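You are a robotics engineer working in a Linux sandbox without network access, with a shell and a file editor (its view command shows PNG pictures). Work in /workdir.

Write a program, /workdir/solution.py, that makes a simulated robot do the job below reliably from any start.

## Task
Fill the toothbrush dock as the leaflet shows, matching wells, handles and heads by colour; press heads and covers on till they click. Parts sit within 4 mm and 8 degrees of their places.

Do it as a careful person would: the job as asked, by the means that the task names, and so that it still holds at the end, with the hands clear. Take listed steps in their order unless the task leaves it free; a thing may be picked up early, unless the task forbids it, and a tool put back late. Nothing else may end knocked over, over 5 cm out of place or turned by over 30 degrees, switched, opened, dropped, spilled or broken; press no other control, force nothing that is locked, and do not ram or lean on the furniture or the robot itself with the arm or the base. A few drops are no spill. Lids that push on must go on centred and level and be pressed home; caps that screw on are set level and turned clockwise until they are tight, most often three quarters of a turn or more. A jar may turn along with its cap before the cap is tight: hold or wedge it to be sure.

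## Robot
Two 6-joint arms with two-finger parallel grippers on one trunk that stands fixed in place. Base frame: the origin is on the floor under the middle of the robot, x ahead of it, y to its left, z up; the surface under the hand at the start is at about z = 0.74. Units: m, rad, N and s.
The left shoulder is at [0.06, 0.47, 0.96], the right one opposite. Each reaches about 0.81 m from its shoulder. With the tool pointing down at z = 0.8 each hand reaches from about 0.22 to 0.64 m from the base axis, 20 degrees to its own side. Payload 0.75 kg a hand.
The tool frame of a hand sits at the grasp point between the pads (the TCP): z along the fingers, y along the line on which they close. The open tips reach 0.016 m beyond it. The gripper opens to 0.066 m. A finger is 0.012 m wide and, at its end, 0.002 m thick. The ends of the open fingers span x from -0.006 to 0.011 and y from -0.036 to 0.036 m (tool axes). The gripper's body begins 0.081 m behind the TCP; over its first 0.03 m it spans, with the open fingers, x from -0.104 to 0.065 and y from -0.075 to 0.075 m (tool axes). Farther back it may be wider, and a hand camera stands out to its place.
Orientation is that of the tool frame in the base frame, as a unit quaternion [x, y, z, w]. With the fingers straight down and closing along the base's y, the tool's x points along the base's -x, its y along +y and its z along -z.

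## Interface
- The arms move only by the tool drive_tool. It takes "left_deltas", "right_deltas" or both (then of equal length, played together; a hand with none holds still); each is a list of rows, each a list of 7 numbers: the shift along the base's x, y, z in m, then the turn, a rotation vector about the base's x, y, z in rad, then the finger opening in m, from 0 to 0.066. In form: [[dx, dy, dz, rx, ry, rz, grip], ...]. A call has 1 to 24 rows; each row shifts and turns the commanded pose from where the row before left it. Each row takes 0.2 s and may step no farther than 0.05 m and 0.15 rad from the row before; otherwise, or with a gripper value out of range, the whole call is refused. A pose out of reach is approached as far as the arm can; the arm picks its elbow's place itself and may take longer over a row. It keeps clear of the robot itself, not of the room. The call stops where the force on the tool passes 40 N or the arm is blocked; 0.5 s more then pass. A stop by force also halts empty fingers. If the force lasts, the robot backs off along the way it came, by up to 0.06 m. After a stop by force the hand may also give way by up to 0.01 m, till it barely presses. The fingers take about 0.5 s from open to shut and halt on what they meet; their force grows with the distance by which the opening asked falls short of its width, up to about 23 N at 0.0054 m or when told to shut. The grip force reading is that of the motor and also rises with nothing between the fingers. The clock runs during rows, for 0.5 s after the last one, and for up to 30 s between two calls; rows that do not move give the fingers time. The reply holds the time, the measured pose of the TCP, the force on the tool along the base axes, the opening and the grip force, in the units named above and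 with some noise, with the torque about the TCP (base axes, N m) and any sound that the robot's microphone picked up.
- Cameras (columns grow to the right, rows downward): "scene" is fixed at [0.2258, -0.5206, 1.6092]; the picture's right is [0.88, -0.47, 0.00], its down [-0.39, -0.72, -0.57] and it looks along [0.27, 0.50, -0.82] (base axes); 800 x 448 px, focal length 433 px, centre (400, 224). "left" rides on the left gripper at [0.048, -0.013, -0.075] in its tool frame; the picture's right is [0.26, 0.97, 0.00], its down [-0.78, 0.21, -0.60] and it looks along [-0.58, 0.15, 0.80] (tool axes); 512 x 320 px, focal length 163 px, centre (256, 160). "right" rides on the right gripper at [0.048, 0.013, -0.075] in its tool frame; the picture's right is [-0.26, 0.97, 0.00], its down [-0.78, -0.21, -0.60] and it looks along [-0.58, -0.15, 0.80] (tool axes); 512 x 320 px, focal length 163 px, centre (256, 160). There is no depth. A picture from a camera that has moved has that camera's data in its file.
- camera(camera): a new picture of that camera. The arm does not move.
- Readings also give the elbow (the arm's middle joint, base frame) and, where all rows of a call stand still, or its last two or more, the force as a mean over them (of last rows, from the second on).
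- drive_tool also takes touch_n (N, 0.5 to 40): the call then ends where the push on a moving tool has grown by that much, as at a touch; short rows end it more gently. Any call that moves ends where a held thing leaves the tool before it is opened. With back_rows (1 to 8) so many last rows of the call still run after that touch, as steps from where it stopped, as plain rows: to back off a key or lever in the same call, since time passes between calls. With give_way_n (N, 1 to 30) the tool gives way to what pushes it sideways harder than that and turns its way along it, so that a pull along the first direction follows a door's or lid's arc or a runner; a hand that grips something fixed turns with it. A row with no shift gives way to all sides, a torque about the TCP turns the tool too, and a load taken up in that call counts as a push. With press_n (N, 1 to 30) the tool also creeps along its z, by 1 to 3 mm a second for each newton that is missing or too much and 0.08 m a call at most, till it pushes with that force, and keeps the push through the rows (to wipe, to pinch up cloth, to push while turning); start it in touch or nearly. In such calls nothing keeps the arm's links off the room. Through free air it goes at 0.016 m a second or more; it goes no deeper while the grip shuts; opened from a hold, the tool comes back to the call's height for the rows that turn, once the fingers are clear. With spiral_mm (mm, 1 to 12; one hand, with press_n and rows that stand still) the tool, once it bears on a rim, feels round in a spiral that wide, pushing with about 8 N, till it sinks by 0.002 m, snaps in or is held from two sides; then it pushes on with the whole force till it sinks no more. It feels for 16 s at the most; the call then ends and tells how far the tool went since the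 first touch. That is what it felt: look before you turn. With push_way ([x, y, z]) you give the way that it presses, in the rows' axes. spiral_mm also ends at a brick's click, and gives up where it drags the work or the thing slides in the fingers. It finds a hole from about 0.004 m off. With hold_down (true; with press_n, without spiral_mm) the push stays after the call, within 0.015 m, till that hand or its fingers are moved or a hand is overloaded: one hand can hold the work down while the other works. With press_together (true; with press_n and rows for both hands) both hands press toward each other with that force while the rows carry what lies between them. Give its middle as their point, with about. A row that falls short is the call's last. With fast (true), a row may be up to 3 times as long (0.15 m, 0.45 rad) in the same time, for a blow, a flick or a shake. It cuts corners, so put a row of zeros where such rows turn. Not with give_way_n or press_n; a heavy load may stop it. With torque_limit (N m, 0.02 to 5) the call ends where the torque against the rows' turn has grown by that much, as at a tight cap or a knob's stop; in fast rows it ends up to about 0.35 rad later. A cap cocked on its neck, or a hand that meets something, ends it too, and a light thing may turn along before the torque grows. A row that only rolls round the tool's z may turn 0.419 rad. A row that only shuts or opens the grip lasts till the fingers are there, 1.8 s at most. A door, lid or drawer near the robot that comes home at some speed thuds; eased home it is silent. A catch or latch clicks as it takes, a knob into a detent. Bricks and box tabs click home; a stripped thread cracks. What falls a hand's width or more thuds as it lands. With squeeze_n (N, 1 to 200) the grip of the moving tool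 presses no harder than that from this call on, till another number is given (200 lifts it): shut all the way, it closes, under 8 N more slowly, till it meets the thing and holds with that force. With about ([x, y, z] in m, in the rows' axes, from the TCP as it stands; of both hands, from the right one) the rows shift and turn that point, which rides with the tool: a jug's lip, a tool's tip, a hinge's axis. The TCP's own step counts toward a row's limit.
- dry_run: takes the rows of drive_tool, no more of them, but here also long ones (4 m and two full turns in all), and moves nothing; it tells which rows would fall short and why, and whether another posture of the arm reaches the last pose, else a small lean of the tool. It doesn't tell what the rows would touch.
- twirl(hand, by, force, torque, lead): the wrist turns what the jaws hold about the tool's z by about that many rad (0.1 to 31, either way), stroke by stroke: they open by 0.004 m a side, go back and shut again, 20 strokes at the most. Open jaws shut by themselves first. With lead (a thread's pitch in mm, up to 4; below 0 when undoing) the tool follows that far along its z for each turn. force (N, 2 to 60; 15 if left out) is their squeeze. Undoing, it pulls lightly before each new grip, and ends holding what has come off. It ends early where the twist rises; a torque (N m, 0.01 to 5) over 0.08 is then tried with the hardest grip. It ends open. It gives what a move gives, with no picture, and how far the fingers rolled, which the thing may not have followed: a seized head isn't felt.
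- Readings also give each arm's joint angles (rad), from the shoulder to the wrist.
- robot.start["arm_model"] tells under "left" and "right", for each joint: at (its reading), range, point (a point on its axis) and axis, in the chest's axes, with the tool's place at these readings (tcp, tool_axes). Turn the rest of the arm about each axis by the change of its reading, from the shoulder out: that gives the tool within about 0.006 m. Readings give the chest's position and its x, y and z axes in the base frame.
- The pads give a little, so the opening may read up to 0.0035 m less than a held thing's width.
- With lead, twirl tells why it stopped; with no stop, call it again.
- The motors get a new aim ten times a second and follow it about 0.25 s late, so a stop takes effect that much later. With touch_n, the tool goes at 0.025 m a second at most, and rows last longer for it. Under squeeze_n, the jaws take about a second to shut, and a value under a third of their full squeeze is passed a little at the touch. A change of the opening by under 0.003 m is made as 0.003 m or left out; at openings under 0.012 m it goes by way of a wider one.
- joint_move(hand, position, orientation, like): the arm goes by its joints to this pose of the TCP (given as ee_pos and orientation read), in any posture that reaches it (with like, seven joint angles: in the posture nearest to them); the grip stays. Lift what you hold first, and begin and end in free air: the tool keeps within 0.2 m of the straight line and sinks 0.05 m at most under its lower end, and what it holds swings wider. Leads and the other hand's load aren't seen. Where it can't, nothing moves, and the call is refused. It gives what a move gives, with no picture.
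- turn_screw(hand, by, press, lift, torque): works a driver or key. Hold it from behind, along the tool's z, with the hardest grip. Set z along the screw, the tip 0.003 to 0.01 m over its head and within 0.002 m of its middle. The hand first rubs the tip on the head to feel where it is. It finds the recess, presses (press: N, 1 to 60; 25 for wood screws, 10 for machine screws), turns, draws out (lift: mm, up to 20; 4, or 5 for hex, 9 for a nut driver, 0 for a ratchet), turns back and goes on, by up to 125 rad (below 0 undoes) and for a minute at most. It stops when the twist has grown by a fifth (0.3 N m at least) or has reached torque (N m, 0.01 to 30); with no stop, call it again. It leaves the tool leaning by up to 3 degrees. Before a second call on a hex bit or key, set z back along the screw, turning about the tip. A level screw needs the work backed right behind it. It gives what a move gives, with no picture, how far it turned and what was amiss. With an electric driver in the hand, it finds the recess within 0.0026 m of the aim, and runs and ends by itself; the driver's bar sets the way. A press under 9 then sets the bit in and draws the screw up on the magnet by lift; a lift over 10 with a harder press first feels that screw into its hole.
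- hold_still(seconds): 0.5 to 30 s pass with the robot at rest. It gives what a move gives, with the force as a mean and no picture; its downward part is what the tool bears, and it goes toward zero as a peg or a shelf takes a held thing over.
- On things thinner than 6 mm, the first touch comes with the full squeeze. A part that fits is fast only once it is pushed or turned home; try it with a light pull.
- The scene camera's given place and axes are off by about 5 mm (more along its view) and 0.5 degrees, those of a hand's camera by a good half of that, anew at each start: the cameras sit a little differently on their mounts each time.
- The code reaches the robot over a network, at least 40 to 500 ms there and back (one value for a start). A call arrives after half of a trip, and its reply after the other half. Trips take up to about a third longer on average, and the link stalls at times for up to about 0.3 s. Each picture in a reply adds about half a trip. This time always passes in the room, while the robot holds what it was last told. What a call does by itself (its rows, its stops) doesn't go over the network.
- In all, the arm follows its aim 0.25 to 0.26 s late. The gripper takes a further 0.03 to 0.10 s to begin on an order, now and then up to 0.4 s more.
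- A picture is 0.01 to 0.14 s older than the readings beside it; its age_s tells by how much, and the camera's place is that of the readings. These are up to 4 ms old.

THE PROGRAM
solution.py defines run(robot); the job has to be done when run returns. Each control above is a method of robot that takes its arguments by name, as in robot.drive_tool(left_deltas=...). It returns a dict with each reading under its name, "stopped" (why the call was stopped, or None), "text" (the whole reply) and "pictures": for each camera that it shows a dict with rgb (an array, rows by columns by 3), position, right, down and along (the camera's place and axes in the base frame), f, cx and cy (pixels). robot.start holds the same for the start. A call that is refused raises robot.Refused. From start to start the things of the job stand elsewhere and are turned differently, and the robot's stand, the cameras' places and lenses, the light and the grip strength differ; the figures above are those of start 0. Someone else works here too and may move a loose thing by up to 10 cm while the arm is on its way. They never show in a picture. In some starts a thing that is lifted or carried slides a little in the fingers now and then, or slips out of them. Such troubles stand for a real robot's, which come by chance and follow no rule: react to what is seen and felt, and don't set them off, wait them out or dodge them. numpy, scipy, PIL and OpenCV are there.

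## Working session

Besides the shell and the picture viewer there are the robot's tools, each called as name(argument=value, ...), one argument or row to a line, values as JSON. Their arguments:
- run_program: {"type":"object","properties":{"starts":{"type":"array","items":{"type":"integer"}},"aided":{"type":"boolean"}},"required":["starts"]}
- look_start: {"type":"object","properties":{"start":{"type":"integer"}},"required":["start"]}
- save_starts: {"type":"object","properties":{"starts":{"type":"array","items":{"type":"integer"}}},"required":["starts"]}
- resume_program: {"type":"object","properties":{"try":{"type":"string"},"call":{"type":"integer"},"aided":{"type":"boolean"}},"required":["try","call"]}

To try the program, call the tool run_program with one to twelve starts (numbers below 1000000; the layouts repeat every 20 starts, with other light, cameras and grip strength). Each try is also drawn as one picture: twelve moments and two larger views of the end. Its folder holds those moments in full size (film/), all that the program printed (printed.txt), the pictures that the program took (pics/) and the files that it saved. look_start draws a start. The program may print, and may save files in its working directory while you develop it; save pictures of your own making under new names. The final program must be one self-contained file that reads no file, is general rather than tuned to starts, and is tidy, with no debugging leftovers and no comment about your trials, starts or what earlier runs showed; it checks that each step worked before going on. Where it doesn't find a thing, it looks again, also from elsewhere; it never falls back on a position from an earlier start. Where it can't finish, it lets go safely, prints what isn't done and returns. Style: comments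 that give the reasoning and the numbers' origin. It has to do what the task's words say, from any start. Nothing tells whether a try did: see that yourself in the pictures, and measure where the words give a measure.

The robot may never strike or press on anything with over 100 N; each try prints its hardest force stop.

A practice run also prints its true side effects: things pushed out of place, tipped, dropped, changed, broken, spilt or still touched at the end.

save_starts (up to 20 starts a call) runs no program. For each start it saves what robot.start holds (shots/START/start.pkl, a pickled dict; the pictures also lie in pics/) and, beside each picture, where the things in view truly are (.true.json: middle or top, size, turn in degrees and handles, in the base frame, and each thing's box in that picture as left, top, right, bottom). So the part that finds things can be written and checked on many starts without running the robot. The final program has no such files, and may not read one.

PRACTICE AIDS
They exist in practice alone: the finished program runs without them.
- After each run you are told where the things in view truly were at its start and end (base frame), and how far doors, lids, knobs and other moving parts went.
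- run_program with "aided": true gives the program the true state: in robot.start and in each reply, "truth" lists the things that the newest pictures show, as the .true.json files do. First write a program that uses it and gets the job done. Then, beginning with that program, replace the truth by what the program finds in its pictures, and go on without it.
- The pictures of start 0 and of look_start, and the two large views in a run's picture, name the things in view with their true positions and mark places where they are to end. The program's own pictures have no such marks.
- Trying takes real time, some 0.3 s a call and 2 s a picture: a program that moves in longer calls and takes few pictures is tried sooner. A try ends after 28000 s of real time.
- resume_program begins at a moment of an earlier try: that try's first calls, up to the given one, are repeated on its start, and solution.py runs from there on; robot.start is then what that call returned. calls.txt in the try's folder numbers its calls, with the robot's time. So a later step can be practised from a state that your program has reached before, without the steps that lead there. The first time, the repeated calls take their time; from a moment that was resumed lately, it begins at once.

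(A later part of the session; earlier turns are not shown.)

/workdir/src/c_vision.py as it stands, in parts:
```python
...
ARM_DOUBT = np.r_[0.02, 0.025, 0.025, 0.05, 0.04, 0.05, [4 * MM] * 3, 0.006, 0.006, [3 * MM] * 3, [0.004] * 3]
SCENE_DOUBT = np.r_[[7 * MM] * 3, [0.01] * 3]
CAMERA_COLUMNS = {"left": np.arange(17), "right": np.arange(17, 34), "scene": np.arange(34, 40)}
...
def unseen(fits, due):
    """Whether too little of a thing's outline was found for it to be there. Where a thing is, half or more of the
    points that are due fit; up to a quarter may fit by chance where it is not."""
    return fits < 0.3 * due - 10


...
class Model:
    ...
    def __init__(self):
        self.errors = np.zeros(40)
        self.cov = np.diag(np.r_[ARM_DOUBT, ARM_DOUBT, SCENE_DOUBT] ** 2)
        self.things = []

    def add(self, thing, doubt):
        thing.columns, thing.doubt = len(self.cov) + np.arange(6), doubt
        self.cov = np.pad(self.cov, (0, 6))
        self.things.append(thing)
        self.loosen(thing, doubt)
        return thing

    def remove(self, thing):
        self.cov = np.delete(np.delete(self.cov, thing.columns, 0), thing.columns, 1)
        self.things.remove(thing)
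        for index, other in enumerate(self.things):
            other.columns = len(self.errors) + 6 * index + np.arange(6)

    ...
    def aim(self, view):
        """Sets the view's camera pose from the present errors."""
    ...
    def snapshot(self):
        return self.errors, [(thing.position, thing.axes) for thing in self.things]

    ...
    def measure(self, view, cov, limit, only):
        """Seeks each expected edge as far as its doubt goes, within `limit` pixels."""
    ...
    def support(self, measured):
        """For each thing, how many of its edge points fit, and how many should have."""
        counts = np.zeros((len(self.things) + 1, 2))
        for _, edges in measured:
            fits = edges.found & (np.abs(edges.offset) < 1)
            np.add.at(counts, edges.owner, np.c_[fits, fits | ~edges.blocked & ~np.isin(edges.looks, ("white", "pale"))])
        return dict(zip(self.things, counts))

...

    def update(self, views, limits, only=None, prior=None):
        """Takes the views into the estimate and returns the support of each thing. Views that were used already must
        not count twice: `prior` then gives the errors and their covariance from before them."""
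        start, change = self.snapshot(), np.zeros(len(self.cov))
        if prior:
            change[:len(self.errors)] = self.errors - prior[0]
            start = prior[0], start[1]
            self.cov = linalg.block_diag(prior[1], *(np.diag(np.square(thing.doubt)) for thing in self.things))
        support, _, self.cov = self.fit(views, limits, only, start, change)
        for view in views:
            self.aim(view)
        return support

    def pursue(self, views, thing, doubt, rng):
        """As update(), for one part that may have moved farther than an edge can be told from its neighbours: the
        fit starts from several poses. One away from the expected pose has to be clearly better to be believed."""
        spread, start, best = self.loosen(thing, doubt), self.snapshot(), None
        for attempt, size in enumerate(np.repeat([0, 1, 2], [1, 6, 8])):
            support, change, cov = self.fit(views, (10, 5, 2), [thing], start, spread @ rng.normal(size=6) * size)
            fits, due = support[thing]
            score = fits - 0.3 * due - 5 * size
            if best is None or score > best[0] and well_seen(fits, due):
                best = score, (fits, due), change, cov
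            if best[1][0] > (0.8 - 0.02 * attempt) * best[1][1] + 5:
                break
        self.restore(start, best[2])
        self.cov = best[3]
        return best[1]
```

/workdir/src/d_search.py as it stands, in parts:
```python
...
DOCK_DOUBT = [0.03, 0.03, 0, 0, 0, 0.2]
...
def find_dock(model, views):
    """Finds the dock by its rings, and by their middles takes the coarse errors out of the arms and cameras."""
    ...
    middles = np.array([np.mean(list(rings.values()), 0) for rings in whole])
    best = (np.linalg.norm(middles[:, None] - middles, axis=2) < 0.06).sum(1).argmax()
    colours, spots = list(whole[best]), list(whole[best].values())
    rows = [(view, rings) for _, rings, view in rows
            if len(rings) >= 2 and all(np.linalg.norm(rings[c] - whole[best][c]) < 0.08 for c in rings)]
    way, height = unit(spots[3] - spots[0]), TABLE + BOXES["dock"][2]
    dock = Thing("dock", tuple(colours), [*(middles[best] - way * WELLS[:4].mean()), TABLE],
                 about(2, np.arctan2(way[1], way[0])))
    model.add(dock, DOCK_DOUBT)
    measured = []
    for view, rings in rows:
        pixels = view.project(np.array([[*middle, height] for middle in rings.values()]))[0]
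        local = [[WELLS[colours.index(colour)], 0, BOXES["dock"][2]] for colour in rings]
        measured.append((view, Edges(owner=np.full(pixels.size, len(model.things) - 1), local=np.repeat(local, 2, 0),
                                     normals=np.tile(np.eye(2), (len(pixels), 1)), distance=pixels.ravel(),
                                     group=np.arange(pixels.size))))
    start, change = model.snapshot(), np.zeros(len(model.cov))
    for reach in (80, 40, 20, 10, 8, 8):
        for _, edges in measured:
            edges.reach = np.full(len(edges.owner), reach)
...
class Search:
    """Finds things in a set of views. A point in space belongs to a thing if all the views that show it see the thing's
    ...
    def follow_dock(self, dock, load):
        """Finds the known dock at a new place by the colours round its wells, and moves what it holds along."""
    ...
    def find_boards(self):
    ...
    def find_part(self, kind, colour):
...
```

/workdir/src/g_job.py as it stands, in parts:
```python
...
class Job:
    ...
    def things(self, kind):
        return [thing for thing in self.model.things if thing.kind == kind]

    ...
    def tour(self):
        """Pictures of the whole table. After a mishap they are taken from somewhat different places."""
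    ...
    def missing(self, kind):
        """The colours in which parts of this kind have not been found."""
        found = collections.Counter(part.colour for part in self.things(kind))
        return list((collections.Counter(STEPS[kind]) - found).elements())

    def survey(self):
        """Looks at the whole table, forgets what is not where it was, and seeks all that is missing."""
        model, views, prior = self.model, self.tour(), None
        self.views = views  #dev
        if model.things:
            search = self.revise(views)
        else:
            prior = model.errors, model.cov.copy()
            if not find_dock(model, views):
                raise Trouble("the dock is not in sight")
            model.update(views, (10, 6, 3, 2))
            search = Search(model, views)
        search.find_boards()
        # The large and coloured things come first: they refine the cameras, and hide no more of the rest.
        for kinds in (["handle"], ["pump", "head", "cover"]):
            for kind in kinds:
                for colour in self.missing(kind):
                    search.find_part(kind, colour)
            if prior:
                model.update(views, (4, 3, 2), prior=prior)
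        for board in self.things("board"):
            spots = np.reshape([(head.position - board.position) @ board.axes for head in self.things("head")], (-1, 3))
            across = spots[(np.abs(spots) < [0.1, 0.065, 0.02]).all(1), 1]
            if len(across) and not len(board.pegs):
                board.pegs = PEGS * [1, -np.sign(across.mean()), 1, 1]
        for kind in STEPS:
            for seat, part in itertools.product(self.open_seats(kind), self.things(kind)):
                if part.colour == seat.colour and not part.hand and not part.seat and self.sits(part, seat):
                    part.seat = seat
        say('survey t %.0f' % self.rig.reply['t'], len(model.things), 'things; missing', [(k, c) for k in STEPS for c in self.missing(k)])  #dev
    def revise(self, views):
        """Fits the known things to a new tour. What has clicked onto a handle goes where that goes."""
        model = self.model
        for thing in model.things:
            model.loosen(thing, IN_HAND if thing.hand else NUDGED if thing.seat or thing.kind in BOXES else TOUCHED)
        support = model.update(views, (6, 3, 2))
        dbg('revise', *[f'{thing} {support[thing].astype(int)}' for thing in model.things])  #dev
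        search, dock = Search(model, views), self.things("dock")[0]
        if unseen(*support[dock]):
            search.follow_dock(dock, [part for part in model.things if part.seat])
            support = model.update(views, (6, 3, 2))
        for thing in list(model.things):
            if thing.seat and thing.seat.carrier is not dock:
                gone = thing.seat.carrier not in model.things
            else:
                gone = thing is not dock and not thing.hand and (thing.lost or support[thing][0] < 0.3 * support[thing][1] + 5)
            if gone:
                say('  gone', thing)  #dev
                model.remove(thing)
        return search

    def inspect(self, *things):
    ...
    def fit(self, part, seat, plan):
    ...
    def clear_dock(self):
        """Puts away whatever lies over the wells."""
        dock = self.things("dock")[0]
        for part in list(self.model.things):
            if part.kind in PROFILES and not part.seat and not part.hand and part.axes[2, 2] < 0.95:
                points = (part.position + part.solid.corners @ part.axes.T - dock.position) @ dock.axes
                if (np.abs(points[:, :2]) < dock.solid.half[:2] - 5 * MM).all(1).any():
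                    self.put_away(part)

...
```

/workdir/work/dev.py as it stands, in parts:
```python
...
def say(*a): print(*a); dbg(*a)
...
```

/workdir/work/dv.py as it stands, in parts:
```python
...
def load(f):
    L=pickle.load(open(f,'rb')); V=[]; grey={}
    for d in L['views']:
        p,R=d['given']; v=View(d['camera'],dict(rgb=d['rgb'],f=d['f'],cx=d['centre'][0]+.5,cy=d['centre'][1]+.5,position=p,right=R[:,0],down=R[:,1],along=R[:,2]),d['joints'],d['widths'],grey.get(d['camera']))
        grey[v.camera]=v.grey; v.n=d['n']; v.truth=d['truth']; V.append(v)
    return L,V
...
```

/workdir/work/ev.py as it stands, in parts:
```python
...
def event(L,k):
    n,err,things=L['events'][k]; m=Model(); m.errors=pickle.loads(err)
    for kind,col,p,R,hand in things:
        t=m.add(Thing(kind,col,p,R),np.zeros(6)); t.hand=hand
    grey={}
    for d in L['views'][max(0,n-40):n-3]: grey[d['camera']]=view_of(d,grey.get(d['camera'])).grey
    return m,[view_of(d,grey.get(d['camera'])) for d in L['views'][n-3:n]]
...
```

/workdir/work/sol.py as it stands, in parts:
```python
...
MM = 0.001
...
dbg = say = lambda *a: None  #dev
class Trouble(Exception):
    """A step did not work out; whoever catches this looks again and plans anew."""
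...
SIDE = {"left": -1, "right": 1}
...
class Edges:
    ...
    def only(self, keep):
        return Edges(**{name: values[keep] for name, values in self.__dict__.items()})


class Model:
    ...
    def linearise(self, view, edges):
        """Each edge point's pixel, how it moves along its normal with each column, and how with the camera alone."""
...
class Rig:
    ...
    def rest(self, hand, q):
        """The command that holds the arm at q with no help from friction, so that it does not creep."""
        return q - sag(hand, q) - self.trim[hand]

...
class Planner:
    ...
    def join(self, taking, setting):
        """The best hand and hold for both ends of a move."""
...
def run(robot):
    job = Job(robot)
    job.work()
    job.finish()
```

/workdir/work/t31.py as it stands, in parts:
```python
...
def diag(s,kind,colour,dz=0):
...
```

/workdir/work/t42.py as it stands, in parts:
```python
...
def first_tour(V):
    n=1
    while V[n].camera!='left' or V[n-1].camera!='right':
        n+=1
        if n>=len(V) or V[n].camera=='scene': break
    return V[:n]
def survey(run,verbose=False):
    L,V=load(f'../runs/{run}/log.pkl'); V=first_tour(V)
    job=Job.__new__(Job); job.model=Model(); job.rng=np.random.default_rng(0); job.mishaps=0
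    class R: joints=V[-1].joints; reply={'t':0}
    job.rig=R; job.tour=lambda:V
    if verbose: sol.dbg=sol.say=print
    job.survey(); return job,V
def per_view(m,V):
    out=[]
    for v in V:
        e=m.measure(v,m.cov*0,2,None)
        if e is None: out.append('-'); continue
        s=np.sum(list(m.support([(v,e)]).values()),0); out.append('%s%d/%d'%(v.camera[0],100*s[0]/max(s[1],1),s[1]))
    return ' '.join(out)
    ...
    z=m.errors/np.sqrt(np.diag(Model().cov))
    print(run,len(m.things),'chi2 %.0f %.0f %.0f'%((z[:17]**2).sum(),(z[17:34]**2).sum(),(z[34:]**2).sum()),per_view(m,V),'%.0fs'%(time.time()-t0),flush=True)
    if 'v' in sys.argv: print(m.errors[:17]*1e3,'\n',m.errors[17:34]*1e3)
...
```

```bash
cd /workdir; python3 - <<'E'
g=open('src/g_job.py').read()
i=g.index('    def survey(self'); j=g.index('        for board in self.things("board"):')
g=g[:i]+'''    def survey(self):
        """Looks at the whole table, forgets what is not where it was, and seeks all that is missing. At first, and
        when mishaps pile up, the errors of arms and cameras are fitted afresh as more things are known."""
        model, views = self.model, self.tour()
        self.views = views  #dev
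        afresh = not model.things or self.mishaps == 2
        if model.things:
            self.revise(views)
        elif not find_dock(model, views):
            raise Trouble("the dock is not in sight")
        search = Search(model, views)
        search.find_boards()
        # The large and coloured things come first: they refine the cameras, and hide no more of the rest.
        for kinds in (["handle"], ["pump", "head"], ["cover"]):
            if afresh:
                model.calibrate(views)
            for kind in kinds:
                for colour in self.missing(kind):
                    search.find_part(kind, colour)
        if afresh:
            model.update(views, (4, 3, 2), afresh=True)
'''+g[j:]
g=g.replace('''        search, dock = Search(model, views), self.things("dock")[0]
        if unseen(*support[dock]):
            search.follow_dock(''','''        dock = self.things("dock")[0]
        if unseen(*support[dock]):
            Search(model, views).follow_dock(''')
g=g.replace('''                model.remove(thing)
        return search
''','''                model.remove(thing)
''')
open('src/g_job.py','w').write(g)
c=open('src/c_vision.py').read()
i=c.index('    def update(self'); j=c.index('    def pursue(self')
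c=c[:i]+'''    def update(self, views, limits, only=None, afresh=False):
        """Takes the views into the estimate and returns the support of each thing. With `afresh` all that earlier
        fits have told is dropped, except as a place to start from, so that no view counts twice."""
        start, change = self.snapshot(), np.zeros(len(self.cov))
        if afresh:
            change[:len(ERROR_DOUBT)] = self.errors
            start = 0 * ERROR_DOUBT, start[1]
            self.cov = np.diag(np.concatenate([ERROR_DOUBT, *(thing.doubt for thing in self.things)]) ** 2)
        support, _, self.cov = self.fit(views, limits, only, start, change)
        for view in views:
            self.aim(view)
        return support

    def worst_fit(self, views):
        """The share of the outlines that fit, in the view where it is least; one that shows little has no say."""
        measured = [(view, self.measure(view, 0 * self.cov, 2, None)) for view in views]
        counts = [sum(self.support([pair]).values()) for pair in measured if pair[1] is not None]
        return min((fits + 30) / (due + 30) for fits, due in counts)

    def calibrate(self, views):
        """Fits arms and cameras afresh. Errors that cancel in most postures may leave one view some 10 pixels off, so
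        the search goes that far, and is repeated till every view fits. The faint covers would only mislead it."""
        for _ in range(3):
            self.update(views, (20, 14, 9, 5, 3, 2), [thing for thing in self.things if thing.kind != "cover"], True)
            dbg('calibrate', self.worst_fit(views))  #dev
            if self.worst_fit(views) > 0.6:
                break

'''+c[j:]
c=c.replace('''SCENE_DOUBT = np.r_[[7 * MM] * 3, [0.01] * 3]''','''ERROR_DOUBT = np.r_[ARM_DOUBT, ARM_DOUBT, [7 * MM] * 3, [0.01] * 3]''')
c=c.replace('''        self.errors = np.zeros(40)
        self.cov = np.diag(np.r_[ARM_DOUBT, ARM_DOUBT, SCENE_DOUBT] ** 2)
        self.things = []''','''        self.errors, self.cov, self.things = 0 * ERROR_DOUBT, np.diag(ERROR_DOUBT ** 2), []''')
open('src/c_vision.py','w').write(c)
d=open('src/d_search.py').read()
d=d.replace('''        model.add(dock, DOCK_DOUBT)
    return dock
''','''        model.add(dock, DOCK_DOUBT)
    model.update(views, (10, 6, 3, 2))
    return dock
''')
open('src/d_search.py','w').write(d)
t=open('work/t42.py').read()
t=t.replace("L,V=load(f'../runs/{run}/log.pkl'); V=first_tour(V)","""L,V=load(f'../runs/{run.split("+")[0]}/log.pkl'); V=first_tour(V); del L
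    if '+' in run:
        rng=np.random.default_rng(sum(map(ord,run))); d={h:rng.normal(size=6)*[.012,.012,.012,.03,.025,.03] for h in SIDE}
        for v in V: v.joints={h:v.joints[h]+d[h] for h in SIDE}""")
t=t.replace("per_view(m,V),'%.0fs'","' '.join(x.split('/')[0] for x in per_view(m,V).split()),'%.0fs'")
t=t.replace("    if verbose: sol.dbg=sol.say=print","    sol.dbg=lambda *a: a[0]=='calibrate' and print('%.2f'%a[1],end=' ')\n    if verbose: sol.dbg=sol.say=print")
open('work/t42.py','w').write(t)
E
python3 build.py; cd work; export OMP_NUM_THREADS=1; ls -la ../runs/018_start3/log.pkl; python3 t42.py 018_start{3,8,9,0} 018_start{3,8,9}+1 > o1.txt 2>&1 & python3 t42.py 018_start{4,6,11,12} 018_start{3,8,9}+2 > o2.txt 2>&1; wait; cat o1.txt o2.txt
```

```text
-rw-r--r-- 1 agent agent 141397599 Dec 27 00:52 ../runs/018_start3/log.pkl
0.62 0.69 0.56 0.57 0.56 018_start3 16 chi2 15 5 2 s83 l81 l80 l71 l71 l71 l81 l83 l81 r80 r80 r67 r78 r84 r84 r89 r85 33s
0.49 0.48 0.48 0.50 0.50 0.50 0.47 0.46 0.47 018_start8 16 chi2 10 5 4 s88 l87 l94 l83 l86 l78 l91 l91 l87 r67 r80 r60 r66 r78 r75 r81 r79 44s
0.46 0.48 0.48 0.48 0.48 0.48 0.70 018_start9 16 chi2 8 13 5 s77 l80 l91 l87 l81 l72 l81 l88 l82 r75 r81 r82 r72 r75 r78 r84 r80 36s
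0.55 0.55 0.54 0.62 0.71 018_start0 16 chi2 12 7 2 s91 l86 l94 l89 l85 l79 l91 l93 l86 r75 r79 r73 r79 r72 r80 r81 r82 32s
0.62 0.68 0.56 0.56 0.56 018_start3+1 16 chi2 20 5 2 s83 l81 l81 l71 l71 l71 l81 l83 l81 r80 r80 r65 r79 r84 r85 r88 r85 37s
0.48 0.49 0.48 0.49 0.50 0.50 0.47 0.47 0.47 018_start8+1 16 chi2 8 6 4 s88 l87 l94 l83 l86 l78 l92 l91 l87 r67 r80 r60 r65 r78 r75 r81 r79 43s
0.45 0.48 0.49 0.48 0.48 0.48 0.70 018_start9+1 16 chi2 12 15 4 s77 l80 l91 l87 l81 l73 l81 l88 l82 r75 r81 r82 r72 r75 r78 r84 r80 33s
0.67 0.65 0.64 018_start4 16 chi2 7 12 2 s78 l78 l87 l77 l75 l66 l81 l85 l84 r87 r83 r85 r83 r84 r85 r89 r89 25s
0.65 0.63 0.65 018_start6 16 chi2 3 8 1 s87 l84 l89 l83 l79 l67 l88 l85 l78 r83 r85 r80 r76 r75 r81 r89 r84 29s
0.54 0.56 0.55 0.58 0.58 0.57 0.66 018_start11 16 chi2 8 4 3 s88 l80 l89 l85 l79 l65 l90 l89 l82 r78 r85 r75 r72 r82 r86 r86 r84 34s
0.61 0.66 0.69 018_start12 16 chi2 17 8 3 s83 l85 l89 l84 l84 l74 l88 l88 l88 r84 r85 r79 r86 r81 r87 r89 r88 29s
0.62 0.68 0.55 0.56 0.56 018_start3+2 16 chi2 16 11 2 s83 l81 l81 l72 l71 l71 l81 l83 l81 r80 r80 r66 r78 r84 r85 r89 r85 36s
0.49 0.48 0.48 0.50 0.50 0.50 0.46 0.47 0.46 018_start8+2 16 chi2 12 7 4 s88 l87 l94 l83 l86 l78 l92 l91 l87 r67 r80 r61 r65 r77 r75 r82 r79 43s
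0.48 0.48 0.48 0.48 0.48 0.48 0.70 018_start9+2 16 chi2 8 17 4 s76 l81 l91 l87 l81 l73 l81 l88 l82 r75 r81 r82 r71 r75 r78 r84 r80 33s
```

```bash
cd /workdir; grep -v "settle\|^    \|strength\|event\|^keys\|revise\|stage\|push\|vs truth dock" runs/018_start9/debug.txt | cut -c1-170 | sed -n 1,100p
```

```text
board 0.49914801120758057
board 0.46199315786361694
survey t 81 16 things; missing []
fit yellow handle left t 81 cost 0.99 slant 80 [98.   0.  19.8] q [ 0.7  1.   1.1 -0.1 -0.4 -0. ]
  look yellow handle [141 165] | low: cover [23 92] cover [ 41 125]
   vs truth yellow handle [ 3.1 -6.2  0.9] tilt 0.1/0 [0.748, 0.887] hold 
  width 24.2
  look yellow handle [ 62 160] dock [ 86 223] | low:
   vs truth yellow handle [ 0.6 -8.   0.6] tilt 0.7/0 [0.787, 0.926] hold [96.5  0.4 19.9]
  look yellow handle [ 63 158] dock [ 91 222] | low: cover [23 68]
   vs truth yellow handle [ 0.7 -8.4  0.1] tilt 0.3/0 [0.78, 0.919] hold [96.5  0.5 19.8]
  look yellow handle [ 73 146] dock [ 66 198] | low: dock [ 66 198]
   vs truth yellow handle [-1.  -6.6  0.1] tilt 0.3/0 [0.752, 0.891] hold 
  final [-2.7  2.3 -0.4] tilt 0.3 clicked False
TROUBLE the yellow handle is not home
survey t 246 16 things; missing []
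fit green handle left t 246 cost 0.50 slant 40 [65.9  0.  82.8] q [ 0.7  0.9  1.  -0.   0.6 -0.1]
  look green handle [117 124] | low: cover [28 95] cover [ 31 118]
   vs truth green handle [ 3.8 -7.7  1.2] tilt 0.2/0 [0.748, 0.887] hold 
  width 24.6
  look green handle [ 64 187] dock [ 59 245] | low: dock [ 59 245] green handle [ 64 187]
   vs truth green handle [ 0.  -8.6  0.2] tilt 2.1/1 [0.786, 0.926] hold [68.6 -0.7 80.8]
TROUBLE the dock is not where it was
survey t 365 16 things; missing []
fit green handle left t 365 cost 0.08 slant 40 [67.6 -0.6 81. ] q [ 0.7  0.9  1.  -0.   0.6 -0.1]
  look green handle [ 79 190] dock [ 62 240] | low: dock [ 62 240] cover [23 70]
   vs truth green handle [-0.4 -7.2  0. ] tilt 0.5/0 [0.788, 0.927] hold [68.  -0.6 80.8]
  look green handle [ 78 193] dock [ 54 235] | low: dock [ 54 235]
   vs truth green handle [ 0.5 -8.2  0.8] tilt 0.1/1 [0.781, 0.92] hold [67.5 -0.6 81.4]
TROUBLE the dock is not where it was
survey t 470 16 things; missing []
fit green handle left t 470 cost 0.09 slant 40 [67.7 -0.5 81.2] q [ 0.7  0.9  1.  -0.   0.6 -0.1]
  look green handle [ 77 194] dock [ 62 242] | low: dock [ 62 242]
   vs truth green handle [ 0.2 -7.5  0.5] tilt 0.5/0 [0.787, 0.927] hold [68.  -0.5 81.2]
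TROUBLE the dock is not where it was
survey t 577 16 things; missing []
fit green handle left t 577 cost 0.09 slant 40 [67.6 -0.6 81.4] q [ 0.7  0.9  1.  -0.   0.6 -0.1]
  look green handle [ 83 195] dock [ 64 241] | low: dock [ 64 241]
   vs truth green handle [ 0.2 -7.5  0.8] tilt 0.6/0 [0.788, 0.927] hold [68.  -0.6 81.3]
  look green handle [ 68 189] dock [ 60 233] | low: dock [ 60 233]
   vs truth green handle [ 0.9 -8.1  0.7] tilt 0.7/1 [0.78, 0.92] hold [67.  -0.6 82. ]
  look green handle [ 74 170] dock [ 79 270] | low: dock [ 79 270]
   vs truth green handle [ 1.  -8.1  0.9] tilt 0.5/0 [0.752, 0.891] hold 
  final [-2.3  0.2  0.4] tilt 0.5 clicked False
fit pink handle left t 618 cost 0.11 slant 30 [45.   0.  76.6] q [ 0.6  0.8  1.1 -0.1  0.7 -0.1]
  look pink handle [166 207] | low: dock [106 337]
   vs truth pink handle [ 5.2 -7.   1.3] tilt 0.2/0 [0.748, 0.887] hold 
  width 25.4
  look pink handle [ 78 192] dock [ 85 300] | low: dock [ 85 300] green handle [ 35 118] yellow handle [ 24 107]
   vs truth pink handle [ 1.  -7.4  0.7] tilt 0.5/1 [0.788, 0.928] hold [45.3 -0.7 76.5]
  look pink handle [ 66 179] dock [ 83 290] | low: dock [ 83 290] green handle [ 33 117] yellow handle [ 23 103] cover [12 35]
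   vs truth pink handle [ 0.8 -7.7  0.6] tilt 0.6/0 [0.78, 0.92] hold [46.3 -0.7 76.1]
  look pink handle [ 73 167] dock [105 329] | low: dock [105 329] yellow handle [ 31 118]
   vs truth pink handle [ 1.6 -8.  -0.7] tilt 1.8/0 [0.752, 0.891] hold 
  final [-1.5 -0.  -1.1] tilt 1.8 clicked False
fit blue handle left t 670 cost 0.06 slant 20 [31.6  0.  82.9] q [ 0.6  0.8  1.1 -0.1  0.9 -0. ]
  look blue handle [163 300] | low: dock [129 383] pump [11 48]
   vs truth blue handle [ 4.6 -7.2  0.6] tilt 0.2/0 [0.748, 0.887] hold 
  width 25.7
  look blue handle [ 60 154] dock [ 78 270] | low: dock [ 78 270] pink handle [ 17 109] green handle [ 19 105]
   vs truth blue handle [ 0.9 -6.4  0.9] tilt 1.2/1 [0.788, 0.927] hold [33.8 -1.  81.5]
  look blue handle [ 56 149] dock [ 77 262] | low: dock [ 77 262] pink handle [ 14 105] green handle [ 17 100]
   vs truth blue handle [ 0.6 -7.3  1.3] tilt 0.2/1 [0.78, 0.919] hold [33.8 -1.1 81.2]
  look blue handle [ 75 172] dock [ 67 261] | low: dock [ 67 261] green handle [15 94]
   vs truth blue handle [ 0.8 -7.   2. ] tilt 0.6/0 [0.752, 0.891] hold 
TROUBLE the dock is not where it was
survey t 803 16 things; missing []
fit yellow head right t 803 cost 1.19 slant 60 [20.  0. 18.] q [ 0.8  1.   0.9 -1.   0.4  1.1]
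  look yellow head [ 38 100] | low: green head [24 76] cover [28 82] cover [18 70]
   vs truth yellow head [-2.8 -8.8  0. ] tilt 3.9/0 [0.748, 0.816] hold 
TROUBLE the yellow head is not where it was
  gone yellow head
survey t 886 16 things; missing []
fit yellow head right t 886 cost 1.36 slant 60 [19.   0.  12.5] q [ 0.8  1.   0.8 -0.9  0.5  1.1]
  look yellow head [41 86] | low: cover [ 9 60]
   vs truth yellow head [-3.2 -8.4 -0.6] tilt 0.5/0 [0.748, 0.816] hold 
TROUBLE the right hand does not get to its place
survey t 994 16 things; missing []
fit yellow head right t 994 cost 0.89 slant 60 [20.  0. 18.] q [ 0.8  1.   0.9 -0.9  0.4  1.1]
  look yellow head [40 85] | low: cover [23 83] cover [15 72]
   vs truth yellow head [-2.9 -9.1 -1.1] tilt 0.2/0 [0.748, 0.816] hold 
TROUBLE the right hand does not get to its place
  gone board
  gone blue head
  gone pink head
  gone green head
  gone yellow head
board 0.5971372127532959
survey t 1101 16 things; missing []
fit yellow head right t 1101 cost 1.59 slant 50 [17.1  0.  15.2] q [ 0.7  1.   0.7  0.   0.5 -0. ]
  look yellow head [21 94] | low: cover [15 90] cover [ 0 39] pink head [15 52] green head [26 93] yellow head [21 94]
   vs truth yellow head [-3.2 -6.7  0. ] tilt 0.4/0 [0.748, 0.816] hold 
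TROUBLE the cover is not where it was
  gone cover
survey t 1199 16 things; missing []
aside pump left t 1199 cost 0.06 slant 20 [29.2  0.  76.3] q [ 0.8  0.5  1.7 -0.   0.6 -0.1] [420. 120. 740.] [0. 0. 1.]
  look pump [122 143] | low:
   vs truth pump [ 2.7 -5.6  0.2] tilt 0.1/0 [0.748, 0.874] hold 
  width 33.1
  look pump [ 84 152] | low: dock [ 57 173] cover [ 7 32] green head [ 0 19]
```

```bash
cd /workdir/work; cat > a6.py <<'E'
from ev import *
for run in sys.argv[1:]:
    L=pickle.load(open(f'../runs/{run}/log.pkl','rb')); out=[]; worst=[]
    for k in range(1,len(L['events'])):
        m,V=event(L,k); e0=pickle.loads(L['events'][k-1][1]); e1=m.errors; s=0; w=[]
        for v in V[:2]:
            m.errors=e1; e=m.measure(v,m.cov*0,2,None)
            if e is None: continue
            keep=np.array([o>=0 and not m.things[o].hand for o in e.owner])
            if keep.sum()<30: continue
            w.append((e.found&(np.abs(e.offset)<1))[keep].sum()/(~e.blocked|e.found)[keep].sum())
            e=e.only(keep); p1=m.linearise(v,e)[0]; m.errors=e0; p0=m.linearise(v,e)[0]
            s=max(s,np.median(np.linalg.norm(p1-p0,axis=1)))
        out.append(s); worst.append(min(w+[1]))
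    print(run,'shift px',np.percentile(out,[50,90,100]),'worst view',np.percentile(worst,[0,5,25,50]),np.argmin(worst)+1)
E
export OMP_NUM_THREADS=1; python3 a6.py 018_start{0,4,8} > o1.txt & python3 a6.py 018_start{6,11,12} > o2.txt; wait; cat o1.txt o2.txt;  cd ..; grep -v "settle\|^    \|strength\|event\|^keys\|revise\|stage\|push\|vs truth dock" runs/018_start8/debug.txt | cut -c1-170 | sed -n '/fit .* head/,$p' | head -70
```

```text
018_start0 shift px [0.03 0.12 0.57] worst view [0.22 0.51 0.66 0.69] 43
018_start4 shift px [0.03 0.18 0.49] worst view [0.42 0.55 0.63 0.71] 40
018_start8 shift px [0.04 0.3  0.6 ] worst view [0.27 0.31 0.56 0.62] 4
018_start6 shift px [0.03 0.11 0.36] worst view [0.42 0.5  0.63 0.67] 63
018_start11 shift px [0.03 0.07 0.61] worst view [0.24 0.59 0.65 0.68] 49
018_start12 shift px [0.03 0.1  0.27] worst view [0.44 0.57 0.68 0.73] 56
fit pink head left t 595 cost 0.45 slant 30 [13.  0. 25.] q [ 0.7  0.8  0.9 -0.   0.9 -0.1]
  look pink head [117 151] | low: cover [ 22 116] cover [ 27 113]
   vs truth pink head [-3.   0.3 -0.6] tilt 0.1/0 [0.74, 0.808] hold 
TROUBLE the cover is not where it was
  gone cover
  gone cover
survey t 715 15 things; missing [('cover', None)]
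TROUBLE not all parts are in sight
survey t 804 15 things; missing [('cover', None)]
fit pink head left t 804 cost 0.46 slant 30 [13.  0. 25.] q [ 0.7  0.8  0.9 -0.1  0.9 -0. ]
  look pink head [114 146] | low:
   vs truth pink head [-3.   0.2 -0.7] tilt 0.3/0 [0.74, 0.808] hold 
  width 14.4
  look pink head [ 79 100] pink handle [180 225] | low: blue head [14 52]
   vs truth pink head [-1.8  0.1  0.5] tilt 4.9/0 [0.905, 0.974] hold [12.7 -0.3 22.6]
   vs truth pink handle [-4.   0.6  0.4] tilt 0.1/0 [0.752, 0.891] hold 
  look pink head [75 96] pink handle [169 216] | low: blue head [15 52]
   vs truth pink head [-1.2  0.  -0.2] tilt 1.5/5 [0.894, 0.963] hold [12.9 -0.3 22.5]
   vs truth pink handle [-3.9  0.6  0.5] tilt 0.1/0 [0.752, 0.891] hold 
  !! 380 heard: snap
  look pink head [ 94 118] pink handle [168 213] | low: blue head [12 51]
   vs truth pink head [-3.1  0.5 -0. ] tilt 1.1/1 [0.873, 0.941] hold 
   vs truth pink handle [-3.7  0.6  0.5] tilt 0.1/0 [0.752, 0.891] hold 
  final [-0.2 -0.1  0.3] tilt 1.0 clicked True
aside blue head right t 880 cost 0.32 slant 20 [10.   0.  26.4] q [ 0.9  0.8  1.4 -0.   0.6  0.1] [420. -30. 740.] [0. 0. 1.]
  look blue head [ 40 104] | low:
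   vs truth blue head [-2.1  0.2 -0.5] tilt 0.4/0 [0.748, 0.816] hold 
TROUBLE the blue head is not where it was
  gone blue head
survey t 990 15 things; missing [('cover', None)]
TROUBLE not all parts are in sight
survey t 1077 16 things; missing []
TROUBLE a head is missing or out of reach
  gone cover
survey t 1180 15 things; missing [('cover', None)]
TROUBLE a head is missing or out of reach
survey t 1293 16 things; missing []
TROUBLE a head is missing or out of reach
  gone cover
survey t 1407 15 things; missing [('cover', None)]
TROUBLE not all parts are in sight
survey t 1497 15 things; missing [('cover', None)]
TROUBLE not all parts are in sight
survey t 1584 15 things; missing [('cover', None)]
fit cover right t 1584 cost 1.65 slant 90 [61.5  0.   8.5] q [ 0.8  1.   1.1  0.  -0.5 -0. ]
  look cover [110 146] | low:
   vs truth cover [-2.4  0.4 -1. ] tilt 90.0/90 [0.739, 0.767] hold 
  width 24.2
  look cover [133 175] pink handle [113 139] | low:
   vs truth cover [-4.   1.  -1.2] tilt 0.3/0 [0.953, 1.037] hold [64.4 -0.2  7.2]
   vs truth pink handle [-3.7  1.   0.4] tilt 0.1/0 [0.752, 0.891] hold 
  look cover [139 178] pink handle [114 137] | low:
   vs truth cover [-4.1  0.5 -0.7] tilt 0.7/1 [0.945, 1.03] hold [64.6 -0.2  6.9]
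   vs truth pink handle [-3.7  0.9  0.4] tilt 0.1/0 [0.752, 0.891] hold 
  !! 667 heard: snap
  look cover [174 213] pink handle [73 98] | low:
   vs truth cover [-3.2  0.2 -0.6] tilt 0.2/0 [0.864, 0.948] hold 
   vs truth pink handle [-3.5  1.1  0.4] tilt 0.1/0 [0.752, 0.891] hold 
  final [ 0.2 -0.8 -0.2] tilt 0.2 clicked True
fit pump right t 1656 cost 4.49 slant 70 [86.7  0.  41.6] q [ 0.6  0.7  1.7 -0.  -0.5 -0. ]
  look pump [310 341] | low:
   vs truth pump [-3.6  1.1 -0.2] tilt 90.1/90 [0.734, 0.78] hold 
  width 33.1
  look pump [ 87 117] dock [157 277] | low:
   vs truth pump [-3.8 -0.   0.3] tilt 0.6/1 [0.787, 0.914] hold [86.6  0.7 42.5]
  look pump [ 98 133] dock [153 274] | low:
   vs truth pump [-3.9  0.7  0.5] tilt 0.6/1 [0.78, 0.907] hold [86.5  0.7 42.1]
  look pump [153 170] dock [203 392] | low:
   vs truth pump [-3.4  0.9 -0.3] tilt 0.1/0 [0.752, 0.878] hold 
  final [-0.7  0.5 -0.3] tilt 0.1 clicked False
```

```bash
cd /workdir; grep -v "settle\|^    \|strength\|^keys\|revise\|stage\|push\|vs truth dock" runs/018_start8/debug.txt | cut -c1-190 | sed -n '/head/,$p' | sed -n '/^aside\|^fit.*head/,$p' | head -32; grep -n "TROUBLE" -B4 runs/018_start{0,6,11}/debug.txt | cut -c1-200 | grep -v "vs truth"
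```

```text
aside pink head right t 529 cost 0.37 slant 20 [10.   0.  26.4] q [ 0.8  0.7  1.5 -0.   0.5  0. ] [420. -60. 740.] [0. 0. 1.]
  look pink head [ 72 120] | low: blue head [ 33 113]
   event 18
   vs truth pink head [-2.7 -0.2 -0.6] tilt 0.3/0 [0.748, 0.816] hold 
  width 14.0
  !! 258 heard: thud
  look pink head [52 75] | low: cover [34 98] cover [14 56]
   event 19
   vs truth pink head [-3.4  0.6 -1.3] tilt 1.1/1 [0.785, 0.854] hold [10.7  0.1 25.5]
  look pink head [ 77 104] | low:
   event 20
   vs truth pink head [-2.8  0.5 -0.6] tilt 0.3/0 [0.74, 0.808] hold 
fit pink head left t 595 cost 0.45 slant 30 [13.  0. 25.] q [ 0.7  0.8  0.9 -0.   0.9 -0.1]
  look pink head [117 151] | low: cover [ 22 116] cover [ 27 113]
   event 21
   vs truth pink head [-3.   0.3 -0.6] tilt 0.1/0 [0.74, 0.808] hold 
TROUBLE the cover is not where it was
  gone cover
  gone cover
survey t 715 15 things; missing [('cover', None)]
TROUBLE not all parts are in sight
survey t 804 15 things; missing [('cover', None)]
fit pink head left t 804 cost 0.46 slant 30 [13.  0. 25.] q [ 0.7  0.8  0.9 -0.1  0.9 -0. ]
  look pink head [114 146] | low:
   event 22
   vs truth pink head [-3.   0.2 -0.7] tilt 0.3/0 [0.74, 0.808] hold 
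  width 14.4
  look pink head [ 79 100] pink handle [180 225] | low: blue head [14 52]
   event 23
   vs truth pink head [-1.8  0.1  0.5] tilt 4.9/0 [0.905, 0.974] hold [12.7 -0.3 22.6]
   vs truth pink handle [-4.   0.6  0.4] tilt 0.1/0 [0.752, 0.891] hold 
  look pink head [75 96] pink handle [169 216] | low: blue head [15 52]
runs/018_start0/debug.txt-374-fit cover right t 723 cost 1.16 slant 90 [61.5  0.   8.5] q [ 0.8  0.7  1.6 -0.3 -0.9  0.1]
runs/018_start0/debug.txt-375-  look cover [24 84] | low: cover [24 84]
runs/018_start0/debug.txt-376-   event 43
runs/018_start0/debug.txt:378:TROUBLE the cover is not where it was
--
runs/018_start6/debug.txt-310-aside cover right t 616 cost 0.76 slant 60 [43.3  0.  31.5] q [ 0.7  0.6  2.2 -1.  -0.8  0.4] [330. -90. 740.] [0. 0. 1.]
runs/018_start6/debug.txt-311-  look cover [ 7 70] | low: cover [ 7 70]
runs/018_start6/debug.txt-312-   event 38
runs/018_start6/debug.txt:314:TROUBLE the cover is not where it was
--
runs/018_start11/debug.txt-392-aside cover right t 839 cost 0.65 slant 60 [53.7  0.  37.5] q [ 0.8  0.6  2.  -1.  -0.7  0.5] [330. -30. 740.] [0. 0. 1.]
runs/018_start11/debug.txt-393-  look cover [ 16 125] | low: cover [ 16 125]
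runs/018_start11/debug.txt-394-   event 49
runs/018_start11/debug.txt:396:TROUBLE the cover is not where it was
```

View /workdir/runs/018_start8/film.png

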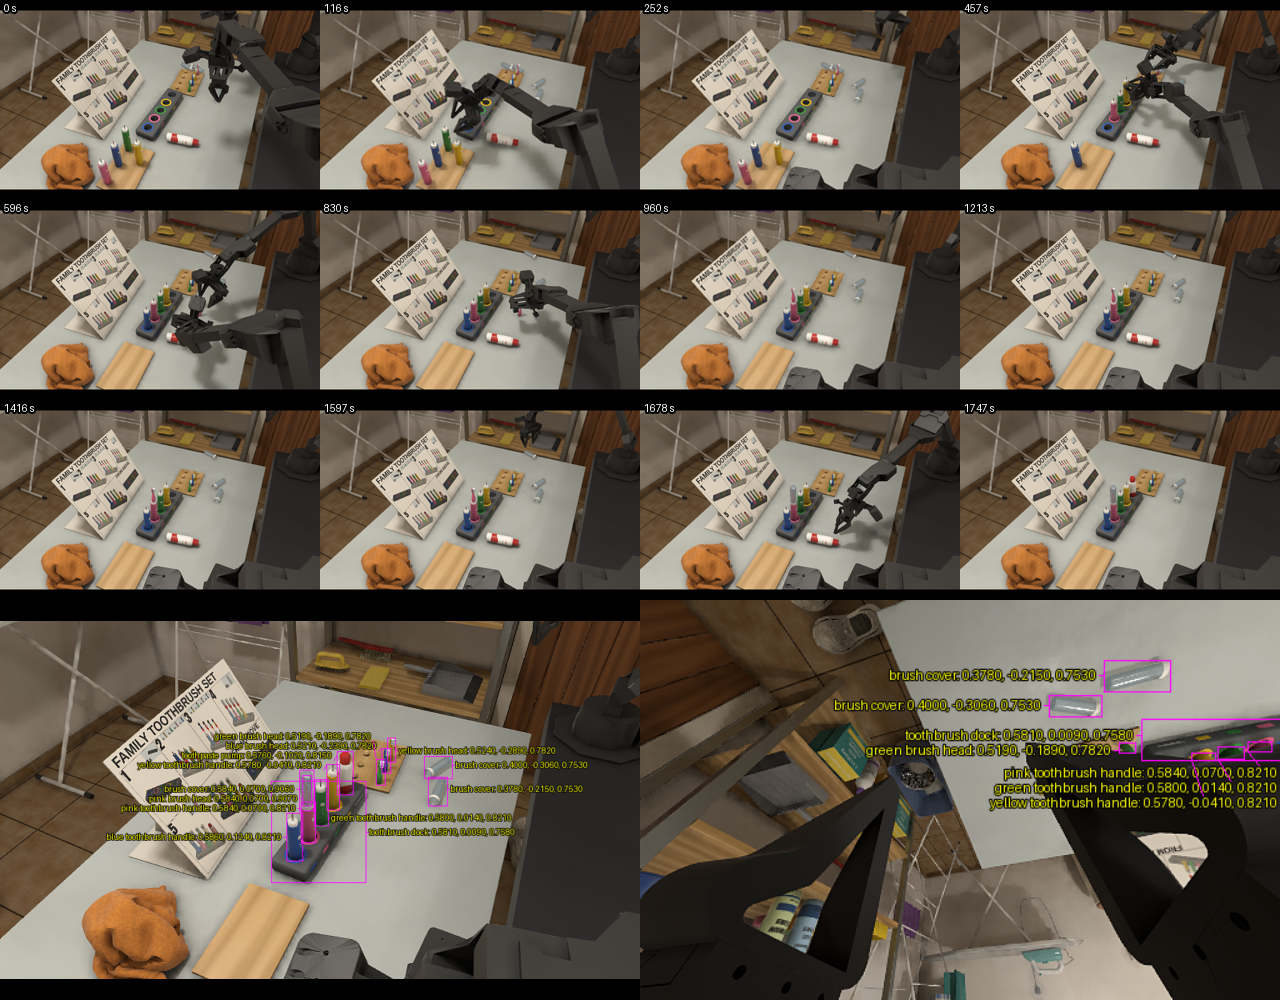

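```bash
cd /workdir && wc -l src/*.py && cat build.py
```

```text
   155 src/a_geometry.py
   207 src/b_things.py
   401 src/c_vision.py
   284 src/d_search.py
   147 src/e_motion.py
   340 src/f_planning.py
   458 src/g_job.py
     4 src/h_run.py
  1996 total
import glob,sys
src='\n\n'.join(open(f).read() for f in sorted(glob.glob('/workdir/src/[a-y]_*.py')))
open('/workdir/work/sol.py','w').write(src)
if len(sys.argv)>1:
    if sys.argv[1]!='final': src+='\n\n'+open('/workdir/work/dev.py').read()+''.join('\n\n'+open('/workdir/work/'+f+'.py').read() for f in sys.argv[1:] if f!='dev')
    else: src=''.join(l for l in src.splitlines(True) if not l.rstrip().endswith('#dev'))
    open('/workdir/solution.py','w').write(src)
```

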